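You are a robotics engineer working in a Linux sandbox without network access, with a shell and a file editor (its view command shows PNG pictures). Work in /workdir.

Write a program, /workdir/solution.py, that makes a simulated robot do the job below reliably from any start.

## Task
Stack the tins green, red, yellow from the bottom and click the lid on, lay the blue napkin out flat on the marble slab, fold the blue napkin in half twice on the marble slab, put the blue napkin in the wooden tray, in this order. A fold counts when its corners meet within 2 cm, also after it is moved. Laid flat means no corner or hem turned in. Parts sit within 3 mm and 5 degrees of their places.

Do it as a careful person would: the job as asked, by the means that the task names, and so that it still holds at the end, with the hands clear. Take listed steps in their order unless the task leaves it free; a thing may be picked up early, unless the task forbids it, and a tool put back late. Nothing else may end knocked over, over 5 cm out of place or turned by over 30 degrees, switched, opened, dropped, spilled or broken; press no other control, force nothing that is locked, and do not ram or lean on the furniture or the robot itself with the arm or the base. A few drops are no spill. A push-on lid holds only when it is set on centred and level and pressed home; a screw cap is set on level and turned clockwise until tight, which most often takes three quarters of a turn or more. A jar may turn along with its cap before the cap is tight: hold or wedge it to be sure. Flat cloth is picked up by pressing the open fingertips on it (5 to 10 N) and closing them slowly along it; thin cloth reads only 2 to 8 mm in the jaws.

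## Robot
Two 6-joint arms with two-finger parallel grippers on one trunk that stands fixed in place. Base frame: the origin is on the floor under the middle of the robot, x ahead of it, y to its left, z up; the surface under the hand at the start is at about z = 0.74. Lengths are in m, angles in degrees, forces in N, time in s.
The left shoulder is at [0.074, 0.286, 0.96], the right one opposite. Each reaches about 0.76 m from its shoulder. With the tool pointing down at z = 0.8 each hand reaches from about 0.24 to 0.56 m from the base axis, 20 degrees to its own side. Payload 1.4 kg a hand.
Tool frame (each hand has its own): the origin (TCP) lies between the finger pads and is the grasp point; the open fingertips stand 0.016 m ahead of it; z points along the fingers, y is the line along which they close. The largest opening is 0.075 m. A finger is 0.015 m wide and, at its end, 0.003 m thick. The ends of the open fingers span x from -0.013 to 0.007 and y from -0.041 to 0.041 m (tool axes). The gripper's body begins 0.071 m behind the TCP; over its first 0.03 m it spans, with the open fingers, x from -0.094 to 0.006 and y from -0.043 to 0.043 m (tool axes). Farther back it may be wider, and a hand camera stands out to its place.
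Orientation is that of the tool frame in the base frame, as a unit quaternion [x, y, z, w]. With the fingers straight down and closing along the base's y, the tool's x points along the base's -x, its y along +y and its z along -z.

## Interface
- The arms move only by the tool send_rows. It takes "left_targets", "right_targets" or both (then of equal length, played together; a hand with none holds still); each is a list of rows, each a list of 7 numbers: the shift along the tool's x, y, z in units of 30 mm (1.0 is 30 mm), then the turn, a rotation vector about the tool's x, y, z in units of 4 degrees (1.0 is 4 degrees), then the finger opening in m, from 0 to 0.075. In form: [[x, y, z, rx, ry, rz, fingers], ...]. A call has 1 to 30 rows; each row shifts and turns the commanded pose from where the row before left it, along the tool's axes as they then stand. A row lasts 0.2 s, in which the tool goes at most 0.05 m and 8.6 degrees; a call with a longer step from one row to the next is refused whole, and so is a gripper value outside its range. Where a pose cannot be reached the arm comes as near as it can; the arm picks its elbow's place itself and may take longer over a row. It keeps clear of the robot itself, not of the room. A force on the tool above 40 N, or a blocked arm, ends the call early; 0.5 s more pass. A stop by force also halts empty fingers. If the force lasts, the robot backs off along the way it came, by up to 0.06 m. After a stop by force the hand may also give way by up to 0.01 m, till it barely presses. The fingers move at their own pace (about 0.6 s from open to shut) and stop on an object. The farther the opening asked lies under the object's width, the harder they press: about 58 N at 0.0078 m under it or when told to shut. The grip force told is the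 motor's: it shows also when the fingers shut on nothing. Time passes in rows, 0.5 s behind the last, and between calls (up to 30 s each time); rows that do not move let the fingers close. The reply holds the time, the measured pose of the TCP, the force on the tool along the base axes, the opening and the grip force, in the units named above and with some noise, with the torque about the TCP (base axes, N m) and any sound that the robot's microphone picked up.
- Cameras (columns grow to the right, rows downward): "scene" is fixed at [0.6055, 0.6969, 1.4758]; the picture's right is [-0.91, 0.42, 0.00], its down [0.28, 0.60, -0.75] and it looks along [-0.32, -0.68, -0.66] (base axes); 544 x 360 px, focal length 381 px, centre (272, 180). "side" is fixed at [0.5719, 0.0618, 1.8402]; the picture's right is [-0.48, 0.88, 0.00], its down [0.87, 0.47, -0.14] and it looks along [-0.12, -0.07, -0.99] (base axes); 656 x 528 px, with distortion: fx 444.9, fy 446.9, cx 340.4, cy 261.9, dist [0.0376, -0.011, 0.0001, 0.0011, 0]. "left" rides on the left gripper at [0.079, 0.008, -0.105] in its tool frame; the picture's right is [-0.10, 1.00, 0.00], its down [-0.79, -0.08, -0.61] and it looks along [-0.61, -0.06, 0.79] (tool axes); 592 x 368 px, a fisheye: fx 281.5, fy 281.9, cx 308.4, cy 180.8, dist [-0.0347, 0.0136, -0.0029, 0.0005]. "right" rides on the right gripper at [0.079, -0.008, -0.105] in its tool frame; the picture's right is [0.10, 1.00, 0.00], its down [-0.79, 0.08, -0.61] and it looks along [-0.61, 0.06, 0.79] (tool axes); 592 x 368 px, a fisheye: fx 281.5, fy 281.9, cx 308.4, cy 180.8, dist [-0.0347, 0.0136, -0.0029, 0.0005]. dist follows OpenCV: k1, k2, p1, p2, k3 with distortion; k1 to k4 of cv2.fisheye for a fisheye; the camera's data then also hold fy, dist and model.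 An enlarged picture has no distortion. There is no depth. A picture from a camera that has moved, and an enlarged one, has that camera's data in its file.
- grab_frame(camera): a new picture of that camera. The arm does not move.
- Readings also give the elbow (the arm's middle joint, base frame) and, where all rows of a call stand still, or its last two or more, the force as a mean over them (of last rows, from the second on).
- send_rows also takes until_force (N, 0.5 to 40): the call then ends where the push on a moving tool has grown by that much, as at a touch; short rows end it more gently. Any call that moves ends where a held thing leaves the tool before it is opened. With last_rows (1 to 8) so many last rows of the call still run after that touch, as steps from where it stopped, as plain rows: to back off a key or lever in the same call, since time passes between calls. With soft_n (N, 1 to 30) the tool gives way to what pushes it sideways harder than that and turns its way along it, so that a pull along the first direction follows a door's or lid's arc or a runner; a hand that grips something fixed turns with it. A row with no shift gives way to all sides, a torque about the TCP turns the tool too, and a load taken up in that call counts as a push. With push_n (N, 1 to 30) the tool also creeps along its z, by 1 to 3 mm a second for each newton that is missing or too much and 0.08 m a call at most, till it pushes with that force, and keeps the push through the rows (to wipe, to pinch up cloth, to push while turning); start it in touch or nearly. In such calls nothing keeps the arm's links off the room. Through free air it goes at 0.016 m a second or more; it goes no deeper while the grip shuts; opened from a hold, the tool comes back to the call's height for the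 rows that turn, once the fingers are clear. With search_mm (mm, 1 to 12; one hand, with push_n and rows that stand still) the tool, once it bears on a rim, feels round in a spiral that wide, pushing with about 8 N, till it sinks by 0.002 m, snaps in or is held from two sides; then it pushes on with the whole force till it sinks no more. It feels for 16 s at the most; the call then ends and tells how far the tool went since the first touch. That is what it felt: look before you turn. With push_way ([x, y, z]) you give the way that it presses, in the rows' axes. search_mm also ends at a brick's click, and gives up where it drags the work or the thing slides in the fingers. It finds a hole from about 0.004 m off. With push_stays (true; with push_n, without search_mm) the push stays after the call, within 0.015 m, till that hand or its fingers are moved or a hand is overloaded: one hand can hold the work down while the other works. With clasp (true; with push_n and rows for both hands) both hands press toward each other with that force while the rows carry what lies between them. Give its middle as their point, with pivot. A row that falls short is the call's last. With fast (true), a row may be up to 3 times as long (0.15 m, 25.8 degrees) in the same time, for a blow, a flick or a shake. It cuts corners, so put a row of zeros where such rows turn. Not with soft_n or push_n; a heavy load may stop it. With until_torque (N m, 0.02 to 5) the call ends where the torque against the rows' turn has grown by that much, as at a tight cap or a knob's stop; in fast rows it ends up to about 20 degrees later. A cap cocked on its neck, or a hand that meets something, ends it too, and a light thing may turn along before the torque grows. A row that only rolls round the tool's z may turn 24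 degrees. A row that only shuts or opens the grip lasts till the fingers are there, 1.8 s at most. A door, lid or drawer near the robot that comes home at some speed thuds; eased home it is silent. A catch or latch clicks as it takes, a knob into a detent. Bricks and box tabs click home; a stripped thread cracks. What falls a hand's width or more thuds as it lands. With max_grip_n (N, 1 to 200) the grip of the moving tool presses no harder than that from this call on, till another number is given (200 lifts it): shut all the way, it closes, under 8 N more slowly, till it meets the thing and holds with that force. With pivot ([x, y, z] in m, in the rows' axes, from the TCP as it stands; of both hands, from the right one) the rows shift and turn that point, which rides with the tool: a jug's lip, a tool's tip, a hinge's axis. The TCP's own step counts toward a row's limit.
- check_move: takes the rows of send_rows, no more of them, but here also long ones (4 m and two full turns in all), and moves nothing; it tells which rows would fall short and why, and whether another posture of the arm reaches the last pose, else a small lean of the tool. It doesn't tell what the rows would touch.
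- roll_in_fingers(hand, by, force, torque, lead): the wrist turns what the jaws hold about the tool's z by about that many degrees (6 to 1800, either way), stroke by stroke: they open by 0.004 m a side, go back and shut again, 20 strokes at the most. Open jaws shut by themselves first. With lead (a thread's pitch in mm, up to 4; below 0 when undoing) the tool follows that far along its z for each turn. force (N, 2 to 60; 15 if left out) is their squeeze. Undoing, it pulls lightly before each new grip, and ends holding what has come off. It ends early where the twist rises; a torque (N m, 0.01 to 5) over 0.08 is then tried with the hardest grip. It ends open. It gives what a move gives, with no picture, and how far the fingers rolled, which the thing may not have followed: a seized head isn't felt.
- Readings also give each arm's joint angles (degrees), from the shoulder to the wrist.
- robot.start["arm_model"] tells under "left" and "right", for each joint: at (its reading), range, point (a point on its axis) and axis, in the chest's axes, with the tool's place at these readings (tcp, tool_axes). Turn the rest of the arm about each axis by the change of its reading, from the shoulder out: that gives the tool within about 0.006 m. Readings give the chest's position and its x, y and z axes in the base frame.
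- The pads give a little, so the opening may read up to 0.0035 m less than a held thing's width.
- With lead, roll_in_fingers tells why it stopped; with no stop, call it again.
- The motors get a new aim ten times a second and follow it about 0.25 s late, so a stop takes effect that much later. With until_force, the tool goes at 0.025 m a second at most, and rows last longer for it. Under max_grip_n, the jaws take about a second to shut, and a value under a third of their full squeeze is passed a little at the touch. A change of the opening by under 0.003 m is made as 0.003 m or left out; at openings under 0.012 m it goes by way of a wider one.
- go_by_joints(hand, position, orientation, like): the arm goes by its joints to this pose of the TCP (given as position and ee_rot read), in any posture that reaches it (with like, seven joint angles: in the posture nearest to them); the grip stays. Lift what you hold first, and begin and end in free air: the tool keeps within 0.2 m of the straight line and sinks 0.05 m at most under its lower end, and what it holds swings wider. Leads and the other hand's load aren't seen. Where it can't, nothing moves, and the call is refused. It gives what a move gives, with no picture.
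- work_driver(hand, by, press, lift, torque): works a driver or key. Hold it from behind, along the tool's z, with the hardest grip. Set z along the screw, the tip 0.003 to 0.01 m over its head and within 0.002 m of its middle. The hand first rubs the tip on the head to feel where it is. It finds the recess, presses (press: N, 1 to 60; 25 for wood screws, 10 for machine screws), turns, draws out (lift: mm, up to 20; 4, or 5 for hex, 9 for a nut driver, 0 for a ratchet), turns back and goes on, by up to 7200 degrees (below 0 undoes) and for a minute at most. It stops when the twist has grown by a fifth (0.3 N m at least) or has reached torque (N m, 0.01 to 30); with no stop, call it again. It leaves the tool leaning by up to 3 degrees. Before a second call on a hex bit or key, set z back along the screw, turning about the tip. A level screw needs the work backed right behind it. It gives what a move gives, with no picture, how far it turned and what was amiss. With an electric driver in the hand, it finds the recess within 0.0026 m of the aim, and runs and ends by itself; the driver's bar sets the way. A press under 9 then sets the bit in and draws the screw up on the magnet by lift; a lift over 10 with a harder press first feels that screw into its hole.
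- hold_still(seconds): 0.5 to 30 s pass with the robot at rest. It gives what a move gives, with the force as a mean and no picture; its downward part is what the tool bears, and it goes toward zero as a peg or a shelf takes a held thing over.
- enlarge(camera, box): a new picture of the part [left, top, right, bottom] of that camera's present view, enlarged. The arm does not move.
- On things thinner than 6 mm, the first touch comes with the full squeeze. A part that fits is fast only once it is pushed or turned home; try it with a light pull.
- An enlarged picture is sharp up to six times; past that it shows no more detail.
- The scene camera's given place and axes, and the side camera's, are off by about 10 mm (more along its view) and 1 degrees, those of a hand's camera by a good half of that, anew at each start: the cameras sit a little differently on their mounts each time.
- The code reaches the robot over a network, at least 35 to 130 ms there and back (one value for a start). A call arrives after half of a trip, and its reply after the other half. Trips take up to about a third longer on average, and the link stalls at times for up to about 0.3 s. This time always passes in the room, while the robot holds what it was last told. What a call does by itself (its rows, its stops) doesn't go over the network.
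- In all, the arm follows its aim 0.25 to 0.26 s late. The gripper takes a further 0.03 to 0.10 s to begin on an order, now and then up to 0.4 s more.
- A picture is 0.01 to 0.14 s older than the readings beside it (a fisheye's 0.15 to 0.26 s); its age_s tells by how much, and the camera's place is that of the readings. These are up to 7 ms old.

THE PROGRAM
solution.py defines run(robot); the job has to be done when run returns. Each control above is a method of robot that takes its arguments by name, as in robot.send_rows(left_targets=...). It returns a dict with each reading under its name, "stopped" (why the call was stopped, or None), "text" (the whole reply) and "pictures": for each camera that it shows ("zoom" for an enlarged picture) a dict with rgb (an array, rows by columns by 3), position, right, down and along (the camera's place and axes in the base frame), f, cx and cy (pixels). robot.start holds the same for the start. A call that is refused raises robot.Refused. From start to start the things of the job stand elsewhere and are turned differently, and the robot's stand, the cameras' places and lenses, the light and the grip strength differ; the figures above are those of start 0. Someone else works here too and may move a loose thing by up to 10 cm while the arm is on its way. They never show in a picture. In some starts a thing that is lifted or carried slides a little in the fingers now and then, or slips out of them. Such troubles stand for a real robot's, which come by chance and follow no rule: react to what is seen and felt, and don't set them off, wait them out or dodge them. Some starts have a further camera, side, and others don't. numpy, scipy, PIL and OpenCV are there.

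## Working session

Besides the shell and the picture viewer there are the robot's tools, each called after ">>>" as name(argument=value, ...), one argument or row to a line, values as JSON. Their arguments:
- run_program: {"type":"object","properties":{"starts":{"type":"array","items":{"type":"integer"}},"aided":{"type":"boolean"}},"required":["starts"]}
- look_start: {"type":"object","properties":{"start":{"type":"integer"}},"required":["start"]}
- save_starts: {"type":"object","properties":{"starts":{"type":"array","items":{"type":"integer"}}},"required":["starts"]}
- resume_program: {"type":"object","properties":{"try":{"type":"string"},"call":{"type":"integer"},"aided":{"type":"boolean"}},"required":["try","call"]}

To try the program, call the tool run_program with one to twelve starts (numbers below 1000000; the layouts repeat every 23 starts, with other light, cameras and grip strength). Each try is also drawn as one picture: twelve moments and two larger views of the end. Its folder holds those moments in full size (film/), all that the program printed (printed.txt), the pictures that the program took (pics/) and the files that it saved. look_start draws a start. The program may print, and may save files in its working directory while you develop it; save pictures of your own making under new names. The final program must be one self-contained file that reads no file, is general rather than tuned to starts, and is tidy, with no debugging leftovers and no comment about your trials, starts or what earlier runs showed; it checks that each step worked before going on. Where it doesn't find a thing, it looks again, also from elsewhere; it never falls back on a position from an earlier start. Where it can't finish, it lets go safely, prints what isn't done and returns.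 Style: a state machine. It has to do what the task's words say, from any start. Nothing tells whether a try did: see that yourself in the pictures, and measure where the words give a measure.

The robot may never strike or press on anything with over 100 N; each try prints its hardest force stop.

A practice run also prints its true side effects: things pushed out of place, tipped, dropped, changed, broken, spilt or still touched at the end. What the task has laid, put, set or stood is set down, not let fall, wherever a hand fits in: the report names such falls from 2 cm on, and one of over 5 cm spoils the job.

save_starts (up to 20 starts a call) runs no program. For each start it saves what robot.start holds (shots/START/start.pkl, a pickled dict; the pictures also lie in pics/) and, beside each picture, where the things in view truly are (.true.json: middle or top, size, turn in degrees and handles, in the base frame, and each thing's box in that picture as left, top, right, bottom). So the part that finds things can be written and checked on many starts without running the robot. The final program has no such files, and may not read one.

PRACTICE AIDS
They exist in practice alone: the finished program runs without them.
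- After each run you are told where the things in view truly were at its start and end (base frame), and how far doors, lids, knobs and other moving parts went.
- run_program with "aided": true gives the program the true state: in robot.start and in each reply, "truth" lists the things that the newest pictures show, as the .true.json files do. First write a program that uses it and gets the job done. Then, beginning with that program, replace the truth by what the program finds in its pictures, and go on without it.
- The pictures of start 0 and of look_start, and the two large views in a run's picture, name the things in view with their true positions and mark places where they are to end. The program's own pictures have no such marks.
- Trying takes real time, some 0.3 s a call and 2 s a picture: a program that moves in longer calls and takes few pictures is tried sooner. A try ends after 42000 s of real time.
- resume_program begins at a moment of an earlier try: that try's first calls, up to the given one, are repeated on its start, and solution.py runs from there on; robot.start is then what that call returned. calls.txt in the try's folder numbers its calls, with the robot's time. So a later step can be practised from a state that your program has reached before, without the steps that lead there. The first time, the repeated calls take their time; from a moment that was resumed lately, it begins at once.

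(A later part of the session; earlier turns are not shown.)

View /workdir/view/v.png

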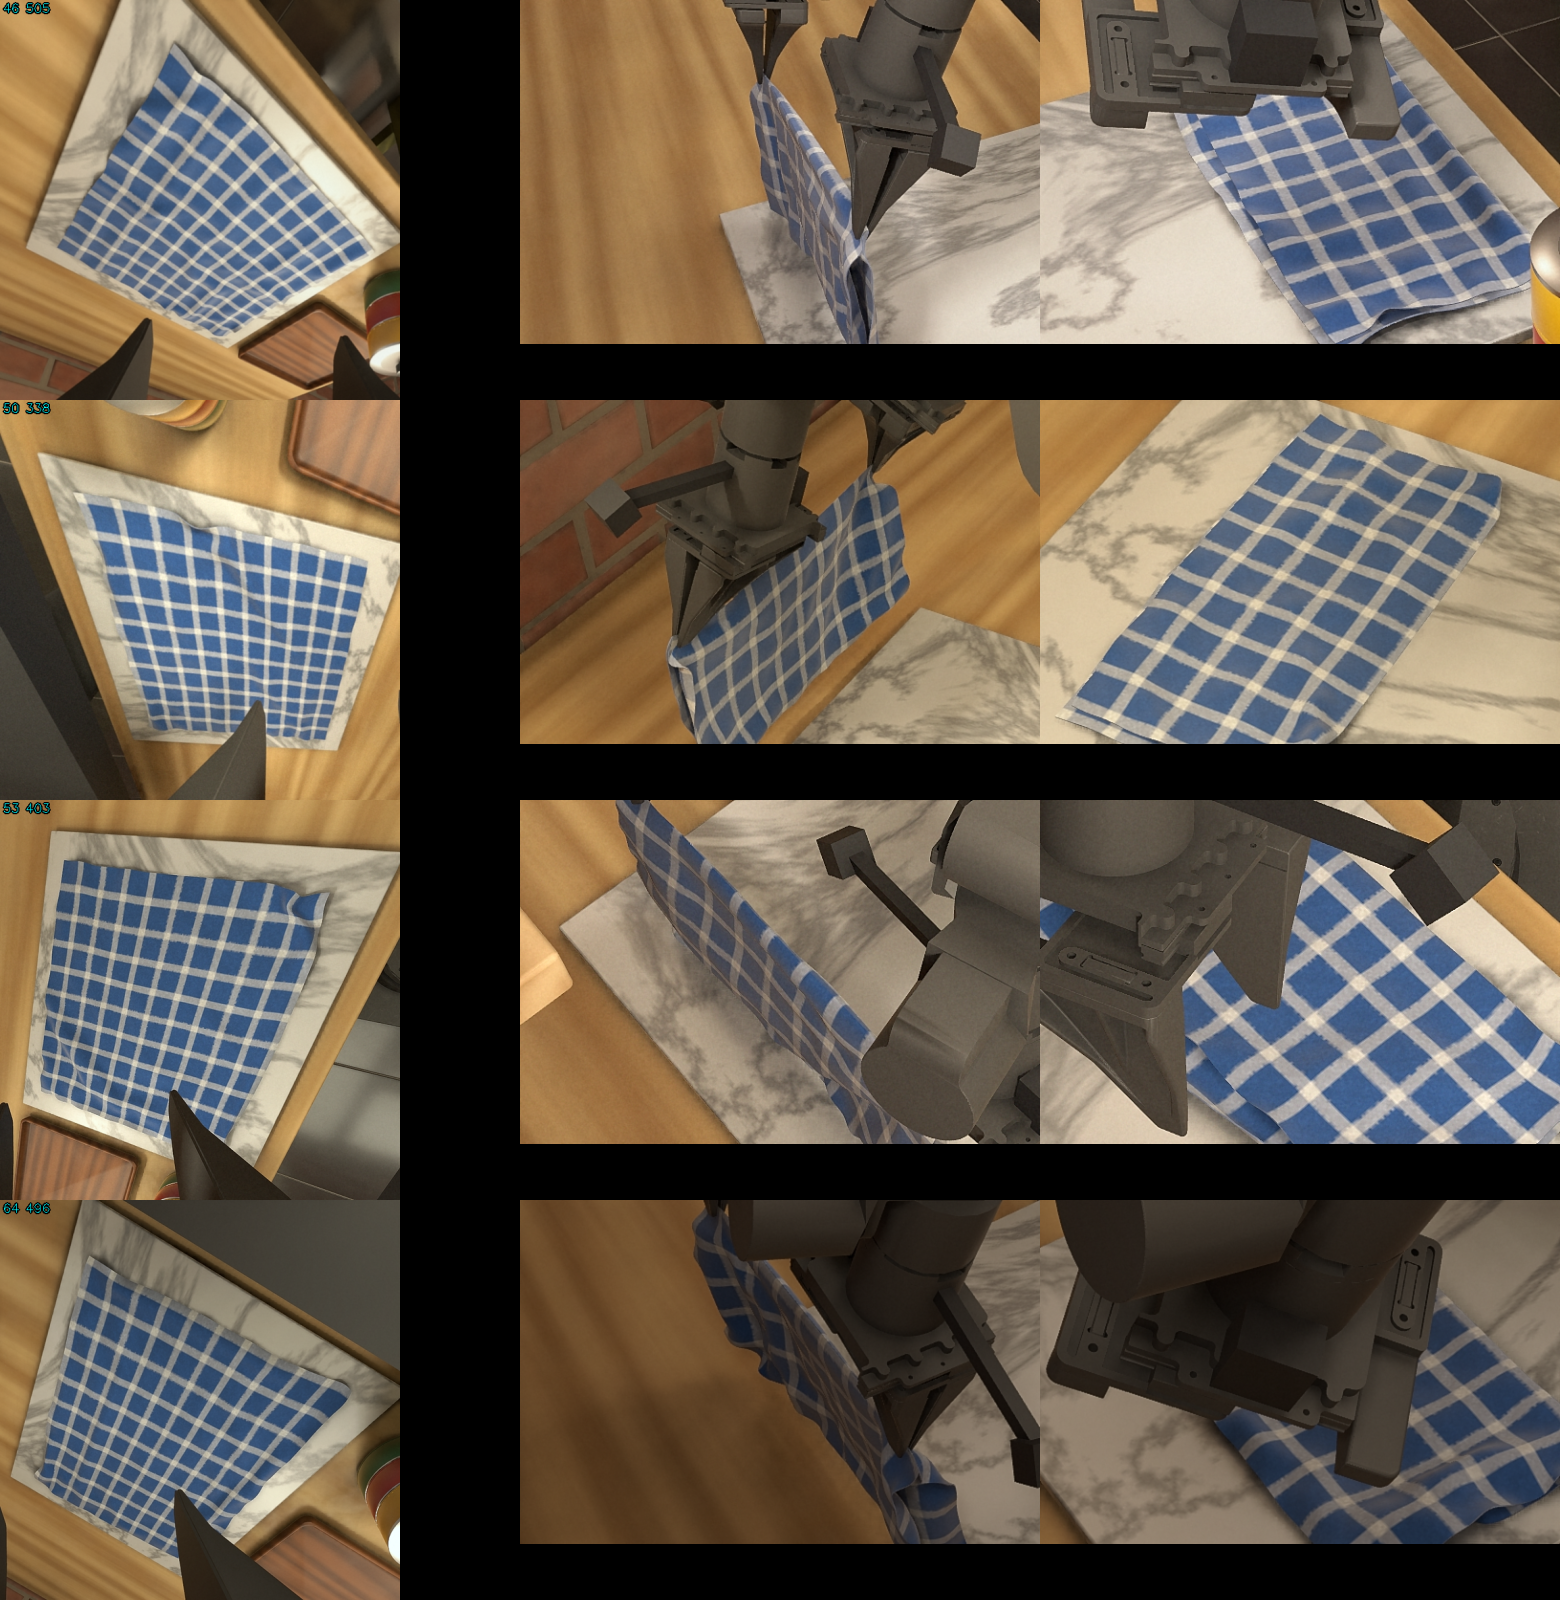

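```bash
cd /workdir && wc -l src/*.py exp/*.py dev/*.py && cat src/e_cloth.py
```

```text
   243 src/a_geometry.py
   180 src/b1_view.py
   127 src/b2_tiffin.py
   145 src/b3_napkin.py
   468 src/c_rig.py
   269 src/d_tiffin.py
   293 src/e_cloth.py
   367 src/e_napkin.py
   149 src/f_job.py
    26 exp/c1.py
    12 exp/c2.py
    18 exp/c3.py
    15 exp/c4.py
    23 exp/cal3.py
    24 exp/cal4.py
    23 exp/calib.py
    48 exp/common.py
    49 exp/common2.py
    61 exp/common3.py
    60 exp/common4.py
     8 exp/d1.py
    28 exp/d2.py
    15 exp/d3.py
    25 exp/d4.py
    14 exp/d5.py
    24 exp/d6.py
     9 exp/d7.py
    22 exp/d8.py
    25 exp/e1.py
     5 exp/f1.py
    24 exp/f2.py
     4 exp/f3.py
     8 exp/f4.py
    12 exp/f5.py
     1 exp/film.py
     1 exp/full.py
     2 exp/g.py
    17 exp/g1.py
    24 exp/g2.py
     8 exp/g3.py
     3 exp/g4.py
   149 exp/geom0.py
    26 exp/h.py
    20 exp/i.py
    33 exp/ident.py
    17 exp/j.py
    24 exp/k.py
   104 exp/lib0.py
    24 exp/loop.py
    40 exp/loop1.py
    53 exp/mid.py
    25 exp/p.py
    19 exp/probe.py
    21 exp/s1.py
    18 exp/s2.py
    27 exp/t1.py
    91 exp/two.py
    78 exp/view0.py
     8 exp/w1.py
    24 exp/z1.py
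    22 exp/z2.py
    16 dev/cal1.py
    27 dev/cal2.py
    15 dev/cal5.py
     7 dev/ck.py
    76 dev/clothhooks.py
    46 dev/dry.py
    24 dev/dry2.py
    16 dev/dry3.py
    20 dev/dry4.py
     9 dev/ed.py
     9 dev/f1.py
    29 dev/ff.py
    43 dev/hooks.py
    19 dev/id2.py
    32 dev/jobhooks.py
    18 dev/kin.py
    28 dev/lib.py
     7 dev/m.py
    19 dev/mont.py
    29 dev/n.py
    25 dev/naps.py
    23 dev/r.py
    19 dev/rem.py
    14 dev/seq.py
    15 dev/show.py
    13 dev/summ.py
    15 dev/t.py
    23 dev/t_cloth.py
    11 dev/t_cyc.py
    12 dev/t_edge.py
    19 dev/t_f1.py
    22 dev/t_f1b.py
    13 dev/t_f1c.py
     9 dev/t_f2.py
    15 dev/t_f2b.py
    27 dev/t_f2c.py
    19 dev/t_f2d.py
    20 dev/t_fit.py
    24 dev/t_fold.py
    23 dev/t_kin.py
    19 dev/t_lane.py
    15 dev/t_m2.py
    10 dev/t_mid.py
    26 dev/t_relief.py
     8 dev/t_sc.py
    22 dev/t_tins.py
    11 dev/t_tips.py
     6 dev/t_tmp.py
    17 dev/t_tray.py
     7 dev/v.py
     5 dev/v1.py
    11 dev/v2.py
     9 dev/vv.py
  4718 total


# ---------------------------------------------------------------- handling cloth

@dataclass
class Bite:
    """A pinch at the cloth's edge: the point on the edge, the direction into the cloth, and how much that direction matters."""
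    edge: np.ndarray
    inward: np.ndarray
    keenness: float = 3.0
    depth: float = 0.028
    dip: float = np.radians(2)
    later: callable = lambda poses, yaws: 0

    @classmethod
    def astride(cls, point, across, width, keenness=30.0):
        """A pinch with both fingertips on the cloth, which raises a ridge through a point."""
        return cls(point - (width / 2 - 0.01) * across, across, keenness, width - 0.01, 0.0)

    @property
    def width(self):
        return self.depth + 0.01

    @property
    def middle(self):
        return self.edge + (self.depth - self.width / 2) * self.inward


def drape(start, end, curve=1.25):
    """Points from a high start to a low end along which hanging cloth is laid out without slack."""
    heights = np.linspace(1, 0, 7)[:, None]
    return end + level(start - end) * heights ** curve + (start - end) * UP * heights


def flap_pose(tip, onward, side, slant, angle):
    """The pose of a hand, its camera to one side, that took cloth at a slant to the onward direction and has turned it over by an angle."""
    upright = hand_pose(tip, bearing(onward) + side * np.pi / 2, np.clip(slant, -1, 1), bearing(onward) + np.pi / 2)
    return pose(turn((angle - np.pi / 2)[..., None] * np.cross(UP, onward)) @ upright[..., :3, :3], tip)


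class ClothHands:
    """Pinching cloth up, carrying it and letting it go, with one hand or both."""

    def __init__(self, rig):
        self.rig = rig
        self.holders, self.misses = [], 0

    # ------------------------------------------------------------ planning

    def pinch_options(self, arm, bite, other_balls):
        """The cheapest hand poses for a bite, the outer fingertip a little the lower, and their costs."""
        rolls, tilts = np.radians(combinations(np.arange(-112.5, 113, 7.5), np.arange(-42, 46, 6)))
        yaws = arm.outward(bite.middle) + rolls + wrap(bearing(bite.inward) - arm.outward(bite.middle), np.radians(7.5))
        fingertips = bite.middle + np.array([-1, 1])[:, None, None] * bite.width / 2 * heading(yaws + np.pi / 2)
        surfaces = self.rig.on_surface(np.concatenate([fingertips + offset for offset in ring(0, 0.012, 4)]))[..., 2]
        lowest_edge = np.clip(0.05 * tilts, -0.008, 0.006)[:, None] * AHEAD
        middles = at_height(fingertips.mean(0), surfaces.max(0) + bite.width / 2 * np.sin(bite.dip))
        poses = hand_pose(middles, yaws, tilts) @ pose(np.eye(3), -lowest_edge)
        poses[:, :3, :3] = turn(bite.dip * np.cross(bite.inward, UP)) @ poses[:, :3, :3]
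        askew = wrap(yaws + np.pi / 2 - bearing(bite.inward), np.pi)
        costs = (sum(self.rig.strain(arm, shifted(poses, lift * UP), 0.04, other_balls=other_balls) for lift in (0, 0.035))
                 + bite.keenness * askew ** 2 + bite.later(poses, yaws) + tilts ** 2 + 0.02 * rolls ** 2 + 200 * np.ptp(surfaces, axis=0))
        cheapest = np.argsort(costs)[:100]
        return poses[cheapest], costs[cheapest]

    def plan_pinches(self, bites):
        """A pose for each hand's bite, and their cost."""
        other_balls = NO_ARM if len(bites) == 2 else None
        poses, costs = zip(*(self.pinch_options(arm, bite, other_balls) for arm, bite in bites.items()))
        total = costs[0]
        if len(bites) == 2:
            first, second = (arm.balls(arm.solve(options)[0], 0.04) for arm, options in zip(bites, poses))
            apart = arms_apart(first[:, None], second)
            total = costs[0][:, None] + costs[1] + np.where(apart > 0.012, np.maximum(1 - apart / 0.04, 0), np.inf)
        picks = np.unravel_index(total.argmin(), total.shape)
        return {arm: options[pick] for arm, options, pick in zip(bites, poses, picks)}, total.min()

    @staticmethod
    def overturn(arm, goal, twist):
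        """The cost of pinching so that the wrist is overturned once it has made a twist on its way to a goal."""
        return lambda poses, yaws: 3 * np.maximum(np.abs(yaws + twist - arm.outward(goal)) - 1.85, 0) ** 2

    def stiff_carry(self, arm, way, turned):
        """The cost of pinching so that the hand, once turned, cannot keep its attitude along a way."""
        return lambda poses, yaws: 3 * np.minimum(self.rig.strain(arm, pose(turned @ poses[:, :3, :3], way[:, None]), 0.025, (), NO_ARM), 2).mean(0)

    def nearest_route(self, arm, wishes, other_balls=None, rigour=5):
        """Hand poses at the wished places; where reach and room demand it they lean about the held edge, or else wring it."""
        steps = np.array([-75, -58, -42, -28, -16, -7, 0, 7, 16, 28, 42, 58, 75])
        rolls, slants, leans = np.radians(combinations(steps[1:-1], steps, np.arange(-78, 79, 13)))
        closing = wishes[:, None, :3, 1]
        turns = yawed(rolls) @ turn(leans[:, None] * unit(np.cross(UP, closing))) @ turn(slants[:, None] * closing)
        options = pose(turns @ wishes[:, None, :3, :3], wishes[:, None, :3, 3])
        late = 8 * np.linspace(0, 1, len(wishes))[:, None] ** 8
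        costs = (0.5 + late) * leans ** 2 + (rigour + late) * (rolls ** 2 + slants ** 2) + 100 * (arm.chain.solve(options)[1] < 0)
        kept = np.arange(len(wishes))[:, None], np.argsort(costs)[:, :600]
        costs = costs[kept] + 3 * self.rig.strain(arm, options[kept], 0.025, other_balls=other_balls)
        return self.rig.cheapest_route(arm, options[kept], costs, arm.pose)

    def nearest_routes(self, wishes, rigour):
        """The same for all holding hands, which keep clear of each other."""
        plans = []
        for order in itertools.permutations(wishes):
            routes, total, balls = {}, 0.0, None if len(wishes) == 1 else NO_ARM
            for arm in order:
                routes[arm], cost = self.nearest_route(arm, wishes[arm], balls, rigour)
                total, balls = total + cost, arm.balls(arm.solve(routes[arm])[0], 0.025)[:, None]
            plans.append((routes, total))
        routes, total = min(plans, key=lambda plan: plan[1])
        if np.isinf(total):
            raise Setback("no free way for the napkin")
        return routes

    def plan_carry(self, ways, twist, lean, rigour):
        """Routes through each hand's points; the hands turn by twist and end leaning into the last leg."""
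        ways = {arm: np.array([arm.tip, *way]) for arm, way in ways.items()}
        legs = np.diff(list(ways.values()), axis=1)
        counts = np.ceil(norm(legs).max(0) / 0.044).astype(int)
        shares = np.linspace(0, 1, counts.sum() + 1)[1:]
        lean_axis = np.cross(UP, unit(level(legs[:, -1].sum(0))))
        turns = turn(lean * shares[:, None] ** 2 * lean_axis) @ yawed(twist * np.minimum(2 * shares, 1))
        wishes = {arm: pose(turns @ arm.pose[:3, :3],
                            np.concatenate([np.linspace(a, b, n + 1)[1:] for a, b, n in zip(way, way[1:], counts)]))
                  for arm, way in ways.items()}
        return self.nearest_routes(wishes, rigour)

    # ------------------------------------------------------------ doing

    @staticmethod
    def holds_cloth(arm):
        return 0.0008 < arm.opening < 0.02

    def check_hold(self, arms):
        if not all(map(self.holds_cloth, arms)):
            raise Setback("the napkin slipped from the fingers")

    def touch(self, bites, force):
        """Presses each hand's fingertips on the cloth at its bite."""
        rig = self.rig
        for other in map(rig.other, reversed(bites)):
            if other not in self.holders:
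                rig.rest(other)
        poses, cost = self.plan_pinches(bites)
        if np.isinf(cost):
            raise Setback("the napkin cannot be reached there")
        for arm, target in poses.items():
            rig.travel(arm, shifted(target, 0.035 * UP - 0.025 * target[:3, 2]), bites[arm].width)
        over = {arm: shifted(target, 0.007 * UP) for arm, target in poses.items()}
        rig.follow({arm: [shifted(target, 0.025 * UP), target] for arm, target in over.items()}, 0.015)
        rig.settle(over, 0.0012, 3)
        rig.press(dict.fromkeys(bites, -force * UP), 2, 0.006)

    def pinch(self, bites):
        """Shuts the fingertips slowly along the cloth, the inner ones staying put; after a miss they press harder."""
        rig = self.rig
        self.touch(bites, 6 + 2 * (self.misses % 3))
        self.holders += bites
        rig.press({arm: 1.5 * bite.inward for arm, bite in bites.items()}, 1)
        shut = np.r_[np.linspace(0, 0.65, 7)[1:], 1]
        try:
            rig.send({arm: arm.shifted_aims(shut[:, None] * bite.width / 2 * bite.inward) for arm, bite in bites.items()},
                     {arm: (1 - shut) * bite.width for arm, bite in bites.items()})
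        except Setback:
            rig.set_jaws(dict.fromkeys(bites, 0.0))
        self.misses = 0 if all(map(self.holds_cloth, bites)) else self.misses + 1
        if self.misses:
            self.release(bites)
            raise Setback("the cloth did not come up between the fingers")

    def gather(self, bites, force, lift=0.0):
        """Raises a ridge between the fingertips and shuts them on it, lifted by so much; a ridge that bunches is spread again."""
        rig = self.rig
        self.touch(bites, force)
        pressed = {arm: [arm.aim] * 5 for arm in bites}
        openings = {arm: bite.width * np.linspace(1, 0.3, 6) for arm, bite in bites.items()}
        self.holders += bites
        rig.send(pressed, {arm: openings[arm][1:] for arm in bites})
        if lift:
            rig.send({arm: [arm.solve(shifted(arm.pose, lift * UP))[0]] * 2 for arm in bites})
        rig.set_jaws(dict.fromkeys(bites, 0.0))
        if not all(self.holds_cloth(arm) and arm.opening < 0.0066 for arm in bites):
            self.holders = []
            rig.set_jaws({arm: openings[arm][-1] for arm in bites})
            rig.send(pressed, {arm: openings[arm][-2::-1] for arm in bites})
            self.withdraw(bites)
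            raise Setback("the cloth did not come up in a clean ridge")

    def scoop(self, arm, corner, legs, goal):
        """Takes a corner that overhangs the slab by its faces, so that it can be turned over ahead onto a goal; returns the grip's slant."""
        rig, gape = self.rig, 0.03
        depth = min(0.015, 0.72 * (rig.slab.beyond(corner) - 0.003))
        sides, slants = combinations([-1, 1], np.radians(np.arange(20, 71, 5)))
        pointings = bearing(legs[0]) + slants
        grips = hand_pose(corner + PP['bite'] * legs.sum(0) + 0.005 * UP, pointings + sides * np.pi / 2, np.radians(62), pointings)
        unders = pose(grips[:, :3, :3], at_height(corner + depth * legs.sum(0), rig.table)) @ pose(np.eye(3), -gape / 2 * sides[:, None] * LEFT)
        readies = shifted(unders, 0.003 * UP - 0.035 * heading(pointings))
        ends = flap_pose(goal + 0.015 * UP, AHEAD, sides, slants, np.radians(np.arange(70, 121, 5))[:, None])
        rig.rest(rig.other(arm))
        costs = (rig.strain(arm, shifted(np.array([unders, readies]), 0.04 * UP), gape).sum(0)
                 - 0.3 * (arm.solve(ends)[1] > 4).sum(0) + 1.2 * np.abs(slants - 0.8))
        if np.isinf(costs.min()):
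            raise Setback("the napkin's corner cannot be reached there")
        best = costs.argmin()
        ready, under, grip = readies[best], unders[best], grips[best]
        rig.travel(arm, shifted(ready, 0.05 * UP), gape)
        rig.follow({arm: [shifted(ready, 0.01 * UP), ready]}, 0.015)
        rig.settle({arm: ready}, 0.0012, 3)
        rig.send({arm: arm.pushing(blend(shifted(ready, -0.004 * UP), under, np.linspace(0, 1, 13)), -2.5 * UP)})
        log('NOTE under', sides[best], np.degrees(slants[best]).round(), costs.min().round(1), mm(rig.slab.beyond(corner)), mm(arm.tip - under[:3, 3]), arm.force); close_up(rig, arm)
        self.holders.append(arm)
        rig.send({arm: [arm.solve(grip)[0]] * 2}, {arm: gape * np.array([0.7, 0.45])})
        rig.settle({arm: grip}, 0.0012, 3)
        rig.set_jaws({arm: 0.0})
        log('NOTE in hand', mm(sorted(apply(inverse(arm.pose), truec(rig)), key=norm)[:2]), arm.opening, mm(arm.tip - corner)); close_up(rig, arm)
        if not 0.0014 < arm.opening < 0.0066:
            self.release([arm])
            raise Setback("the fingers did not catch both layers")
        return slants[best]

    def sweep(self, arm, spot, outward):
        """Pins the cloth at a spot with one fingertip while the other, a little higher, brushes outward over it."""
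        bite = Bite(spot, -outward, 10.0, 0.004, np.radians(-2))
        openings = np.linspace(bite.width, JAW_OPEN, 10)[1:]
        self.touch({arm: bite}, 4)
        self.rig.send({arm: arm.shifted_aims(0.6 * (openings - bite.width)[:, None] * outward)}, {arm: openings})
        self.withdraw([arm])

    def carry(self, ways, twist=0.0, lean=0.0, pace=0.03, rigour=5):
        """Takes the holding hands through their points, pausing at the top."""
        routes = self.plan_carry(ways, twist, lean, rigour)
        heights = np.mean(list(routes.values()), axis=0)[:, 2, 3]
        stops = sorted({0, 1 + heights.argmax(), len(heights)})
        for first, last in zip(stops, stops[1:]):
            self.rig.follow({arm: route[first:last] for arm, route in routes.items()}, pace)
            self.check_hold(ways)

    def turn_over(self, origins, slants, onward, pace, stations):
        """Takes an end, which each hand took at a slant to the onward direction, through stations: how far onward
        and up from each hand's origin, and by how many degrees it is turned over."""
        steps, angles = np.array(stations)[:, :2] @ [onward, UP], np.radians(stations)[:, 2]
        sides = {arm: -np.sign(arm.pose[:3, 1] @ yawed(slant) @ onward) for arm, slant in slants.items()}
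        routes = self.nearest_routes({arm: flap_pose(origins[arm] + steps, onward, sides[arm], slants[arm], angles) for arm in sides}, 10)
        self.rig.follow(routes, pace)
        self.check_hold(routes)

    def release(self, arms):
        """Opens the jaws and draws the fingers out backwards."""
        rig, arms = self.rig, list(arms)
        self.holders = [arm for arm in self.holders if arm not in arms]
        rig.set_jaws(dict.fromkeys(arms, 0.025))
        self.withdraw(arms)

    def withdraw(self, arms):
        steps = np.array([[0, 0.002], [0.012, 0.002], [0.024, 0.002], [0.035, 0.004], [0.04, 0.015], [0.04, 0.035]])
        self.rig.follow({arm: self.nearest_route(arm, shifted(arm.pose, steps @ [-arm.pose[:3, 2], UP]))[0]
                         for arm in arms}, 0.014)

    def plan_slide(self, arm, start, goal, twist, facing, leads):
        """The cost of sliding cloth with an arm, that arm, and its hand's poses."""
        rig, best_lead = self.rig, leads[0]
        yaws, tilts, leads = combinations(facing + np.radians(np.arange(0, 360, 15)), np.radians(np.arange(-40, 41, 10)), leads)
        shares = np.linspace(0, 1, int(max(norm(goal - start) / 0.014, abs(twist) / 0.08)) + 4)[:, None]
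        chords = shares * np.sinc(shares * twist / 2 / np.pi) / np.sinc(twist / 2 / np.pi)
        middles = start + chords[..., None] * (yawed((shares - 1) * twist / 2) @ (goal - start))
        tips = middles + leads[:, None] * heading(facing + shares * twist)
        floor = rig.on_surface(goal)[2]
        poses = hand_pose(at_height(tips, floor + 0.006), yaws + shares * twist, tilts)
        stations = poses[np.linspace(0, len(poses) - 1, 5).astype(int)]
        costs = (sum(rig.strain(arm, shifted(stations, lift * UP), JAW_OPEN, (), NO_ARM).sum(0) for lift in (0, 0.035))
                 + 2 * wrap(yaws - facing, np.pi) ** 2 + tilts ** 2 + 30 * np.abs(leads - best_lead)
                 + 10 * (rig.on_surface(tips + ring(0, 0.015, 4)[:, None, None])[..., 2] != floor).any(1).mean(0))
        return costs.min(), arm, poses[:, costs.argmin()]

    def slide(self, start, goal, twist, facing, leads, force=6):
        """Moves flat cloth like a sheet, its middle from start to goal, under open fingertips that face a bearing.

        They press at one of the leads ahead of its middle, the first if they can.
        """
        rig = self.rig
        cost, arm, poses = min((self.plan_slide(arm, start, goal, twist, facing, leads) for arm in rig.arms), key=lambda plan: plan[0])
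        if np.isinf(cost):
            raise Setback("the napkin cannot be slid there")
        rig.rest(rig.other(arm))
        rig.travel(arm, shifted(poses[0], 0.035 * UP))
        rig.go(arm, poses[0], 0.015)
        rig.settle({arm: poses[0]}, 0.0015, 2)
        rig.press({arm: -force * UP}, 3)
        track, touched = arm.pushing(poses, -force * UP), arm.tip
        rig.send({arm: track[1:] - track[0] + arm.aim})
        lag = level(poses[-1, :3, 3] - poses[0, :3, 3] + touched - arm.tip)
        rig.swing({arm: arm.aim + arm.pushing(shifted(poses[-1], lag), -force * UP) - track[-1]}, 0.012)
        rig.swing({arm: arm.solve(shifted(arm.pose, 0.002 * UP))[0]}, 0.015)
        rig.go(arm, shifted(poses[-1], 0.035 * UP), 0.015)
```

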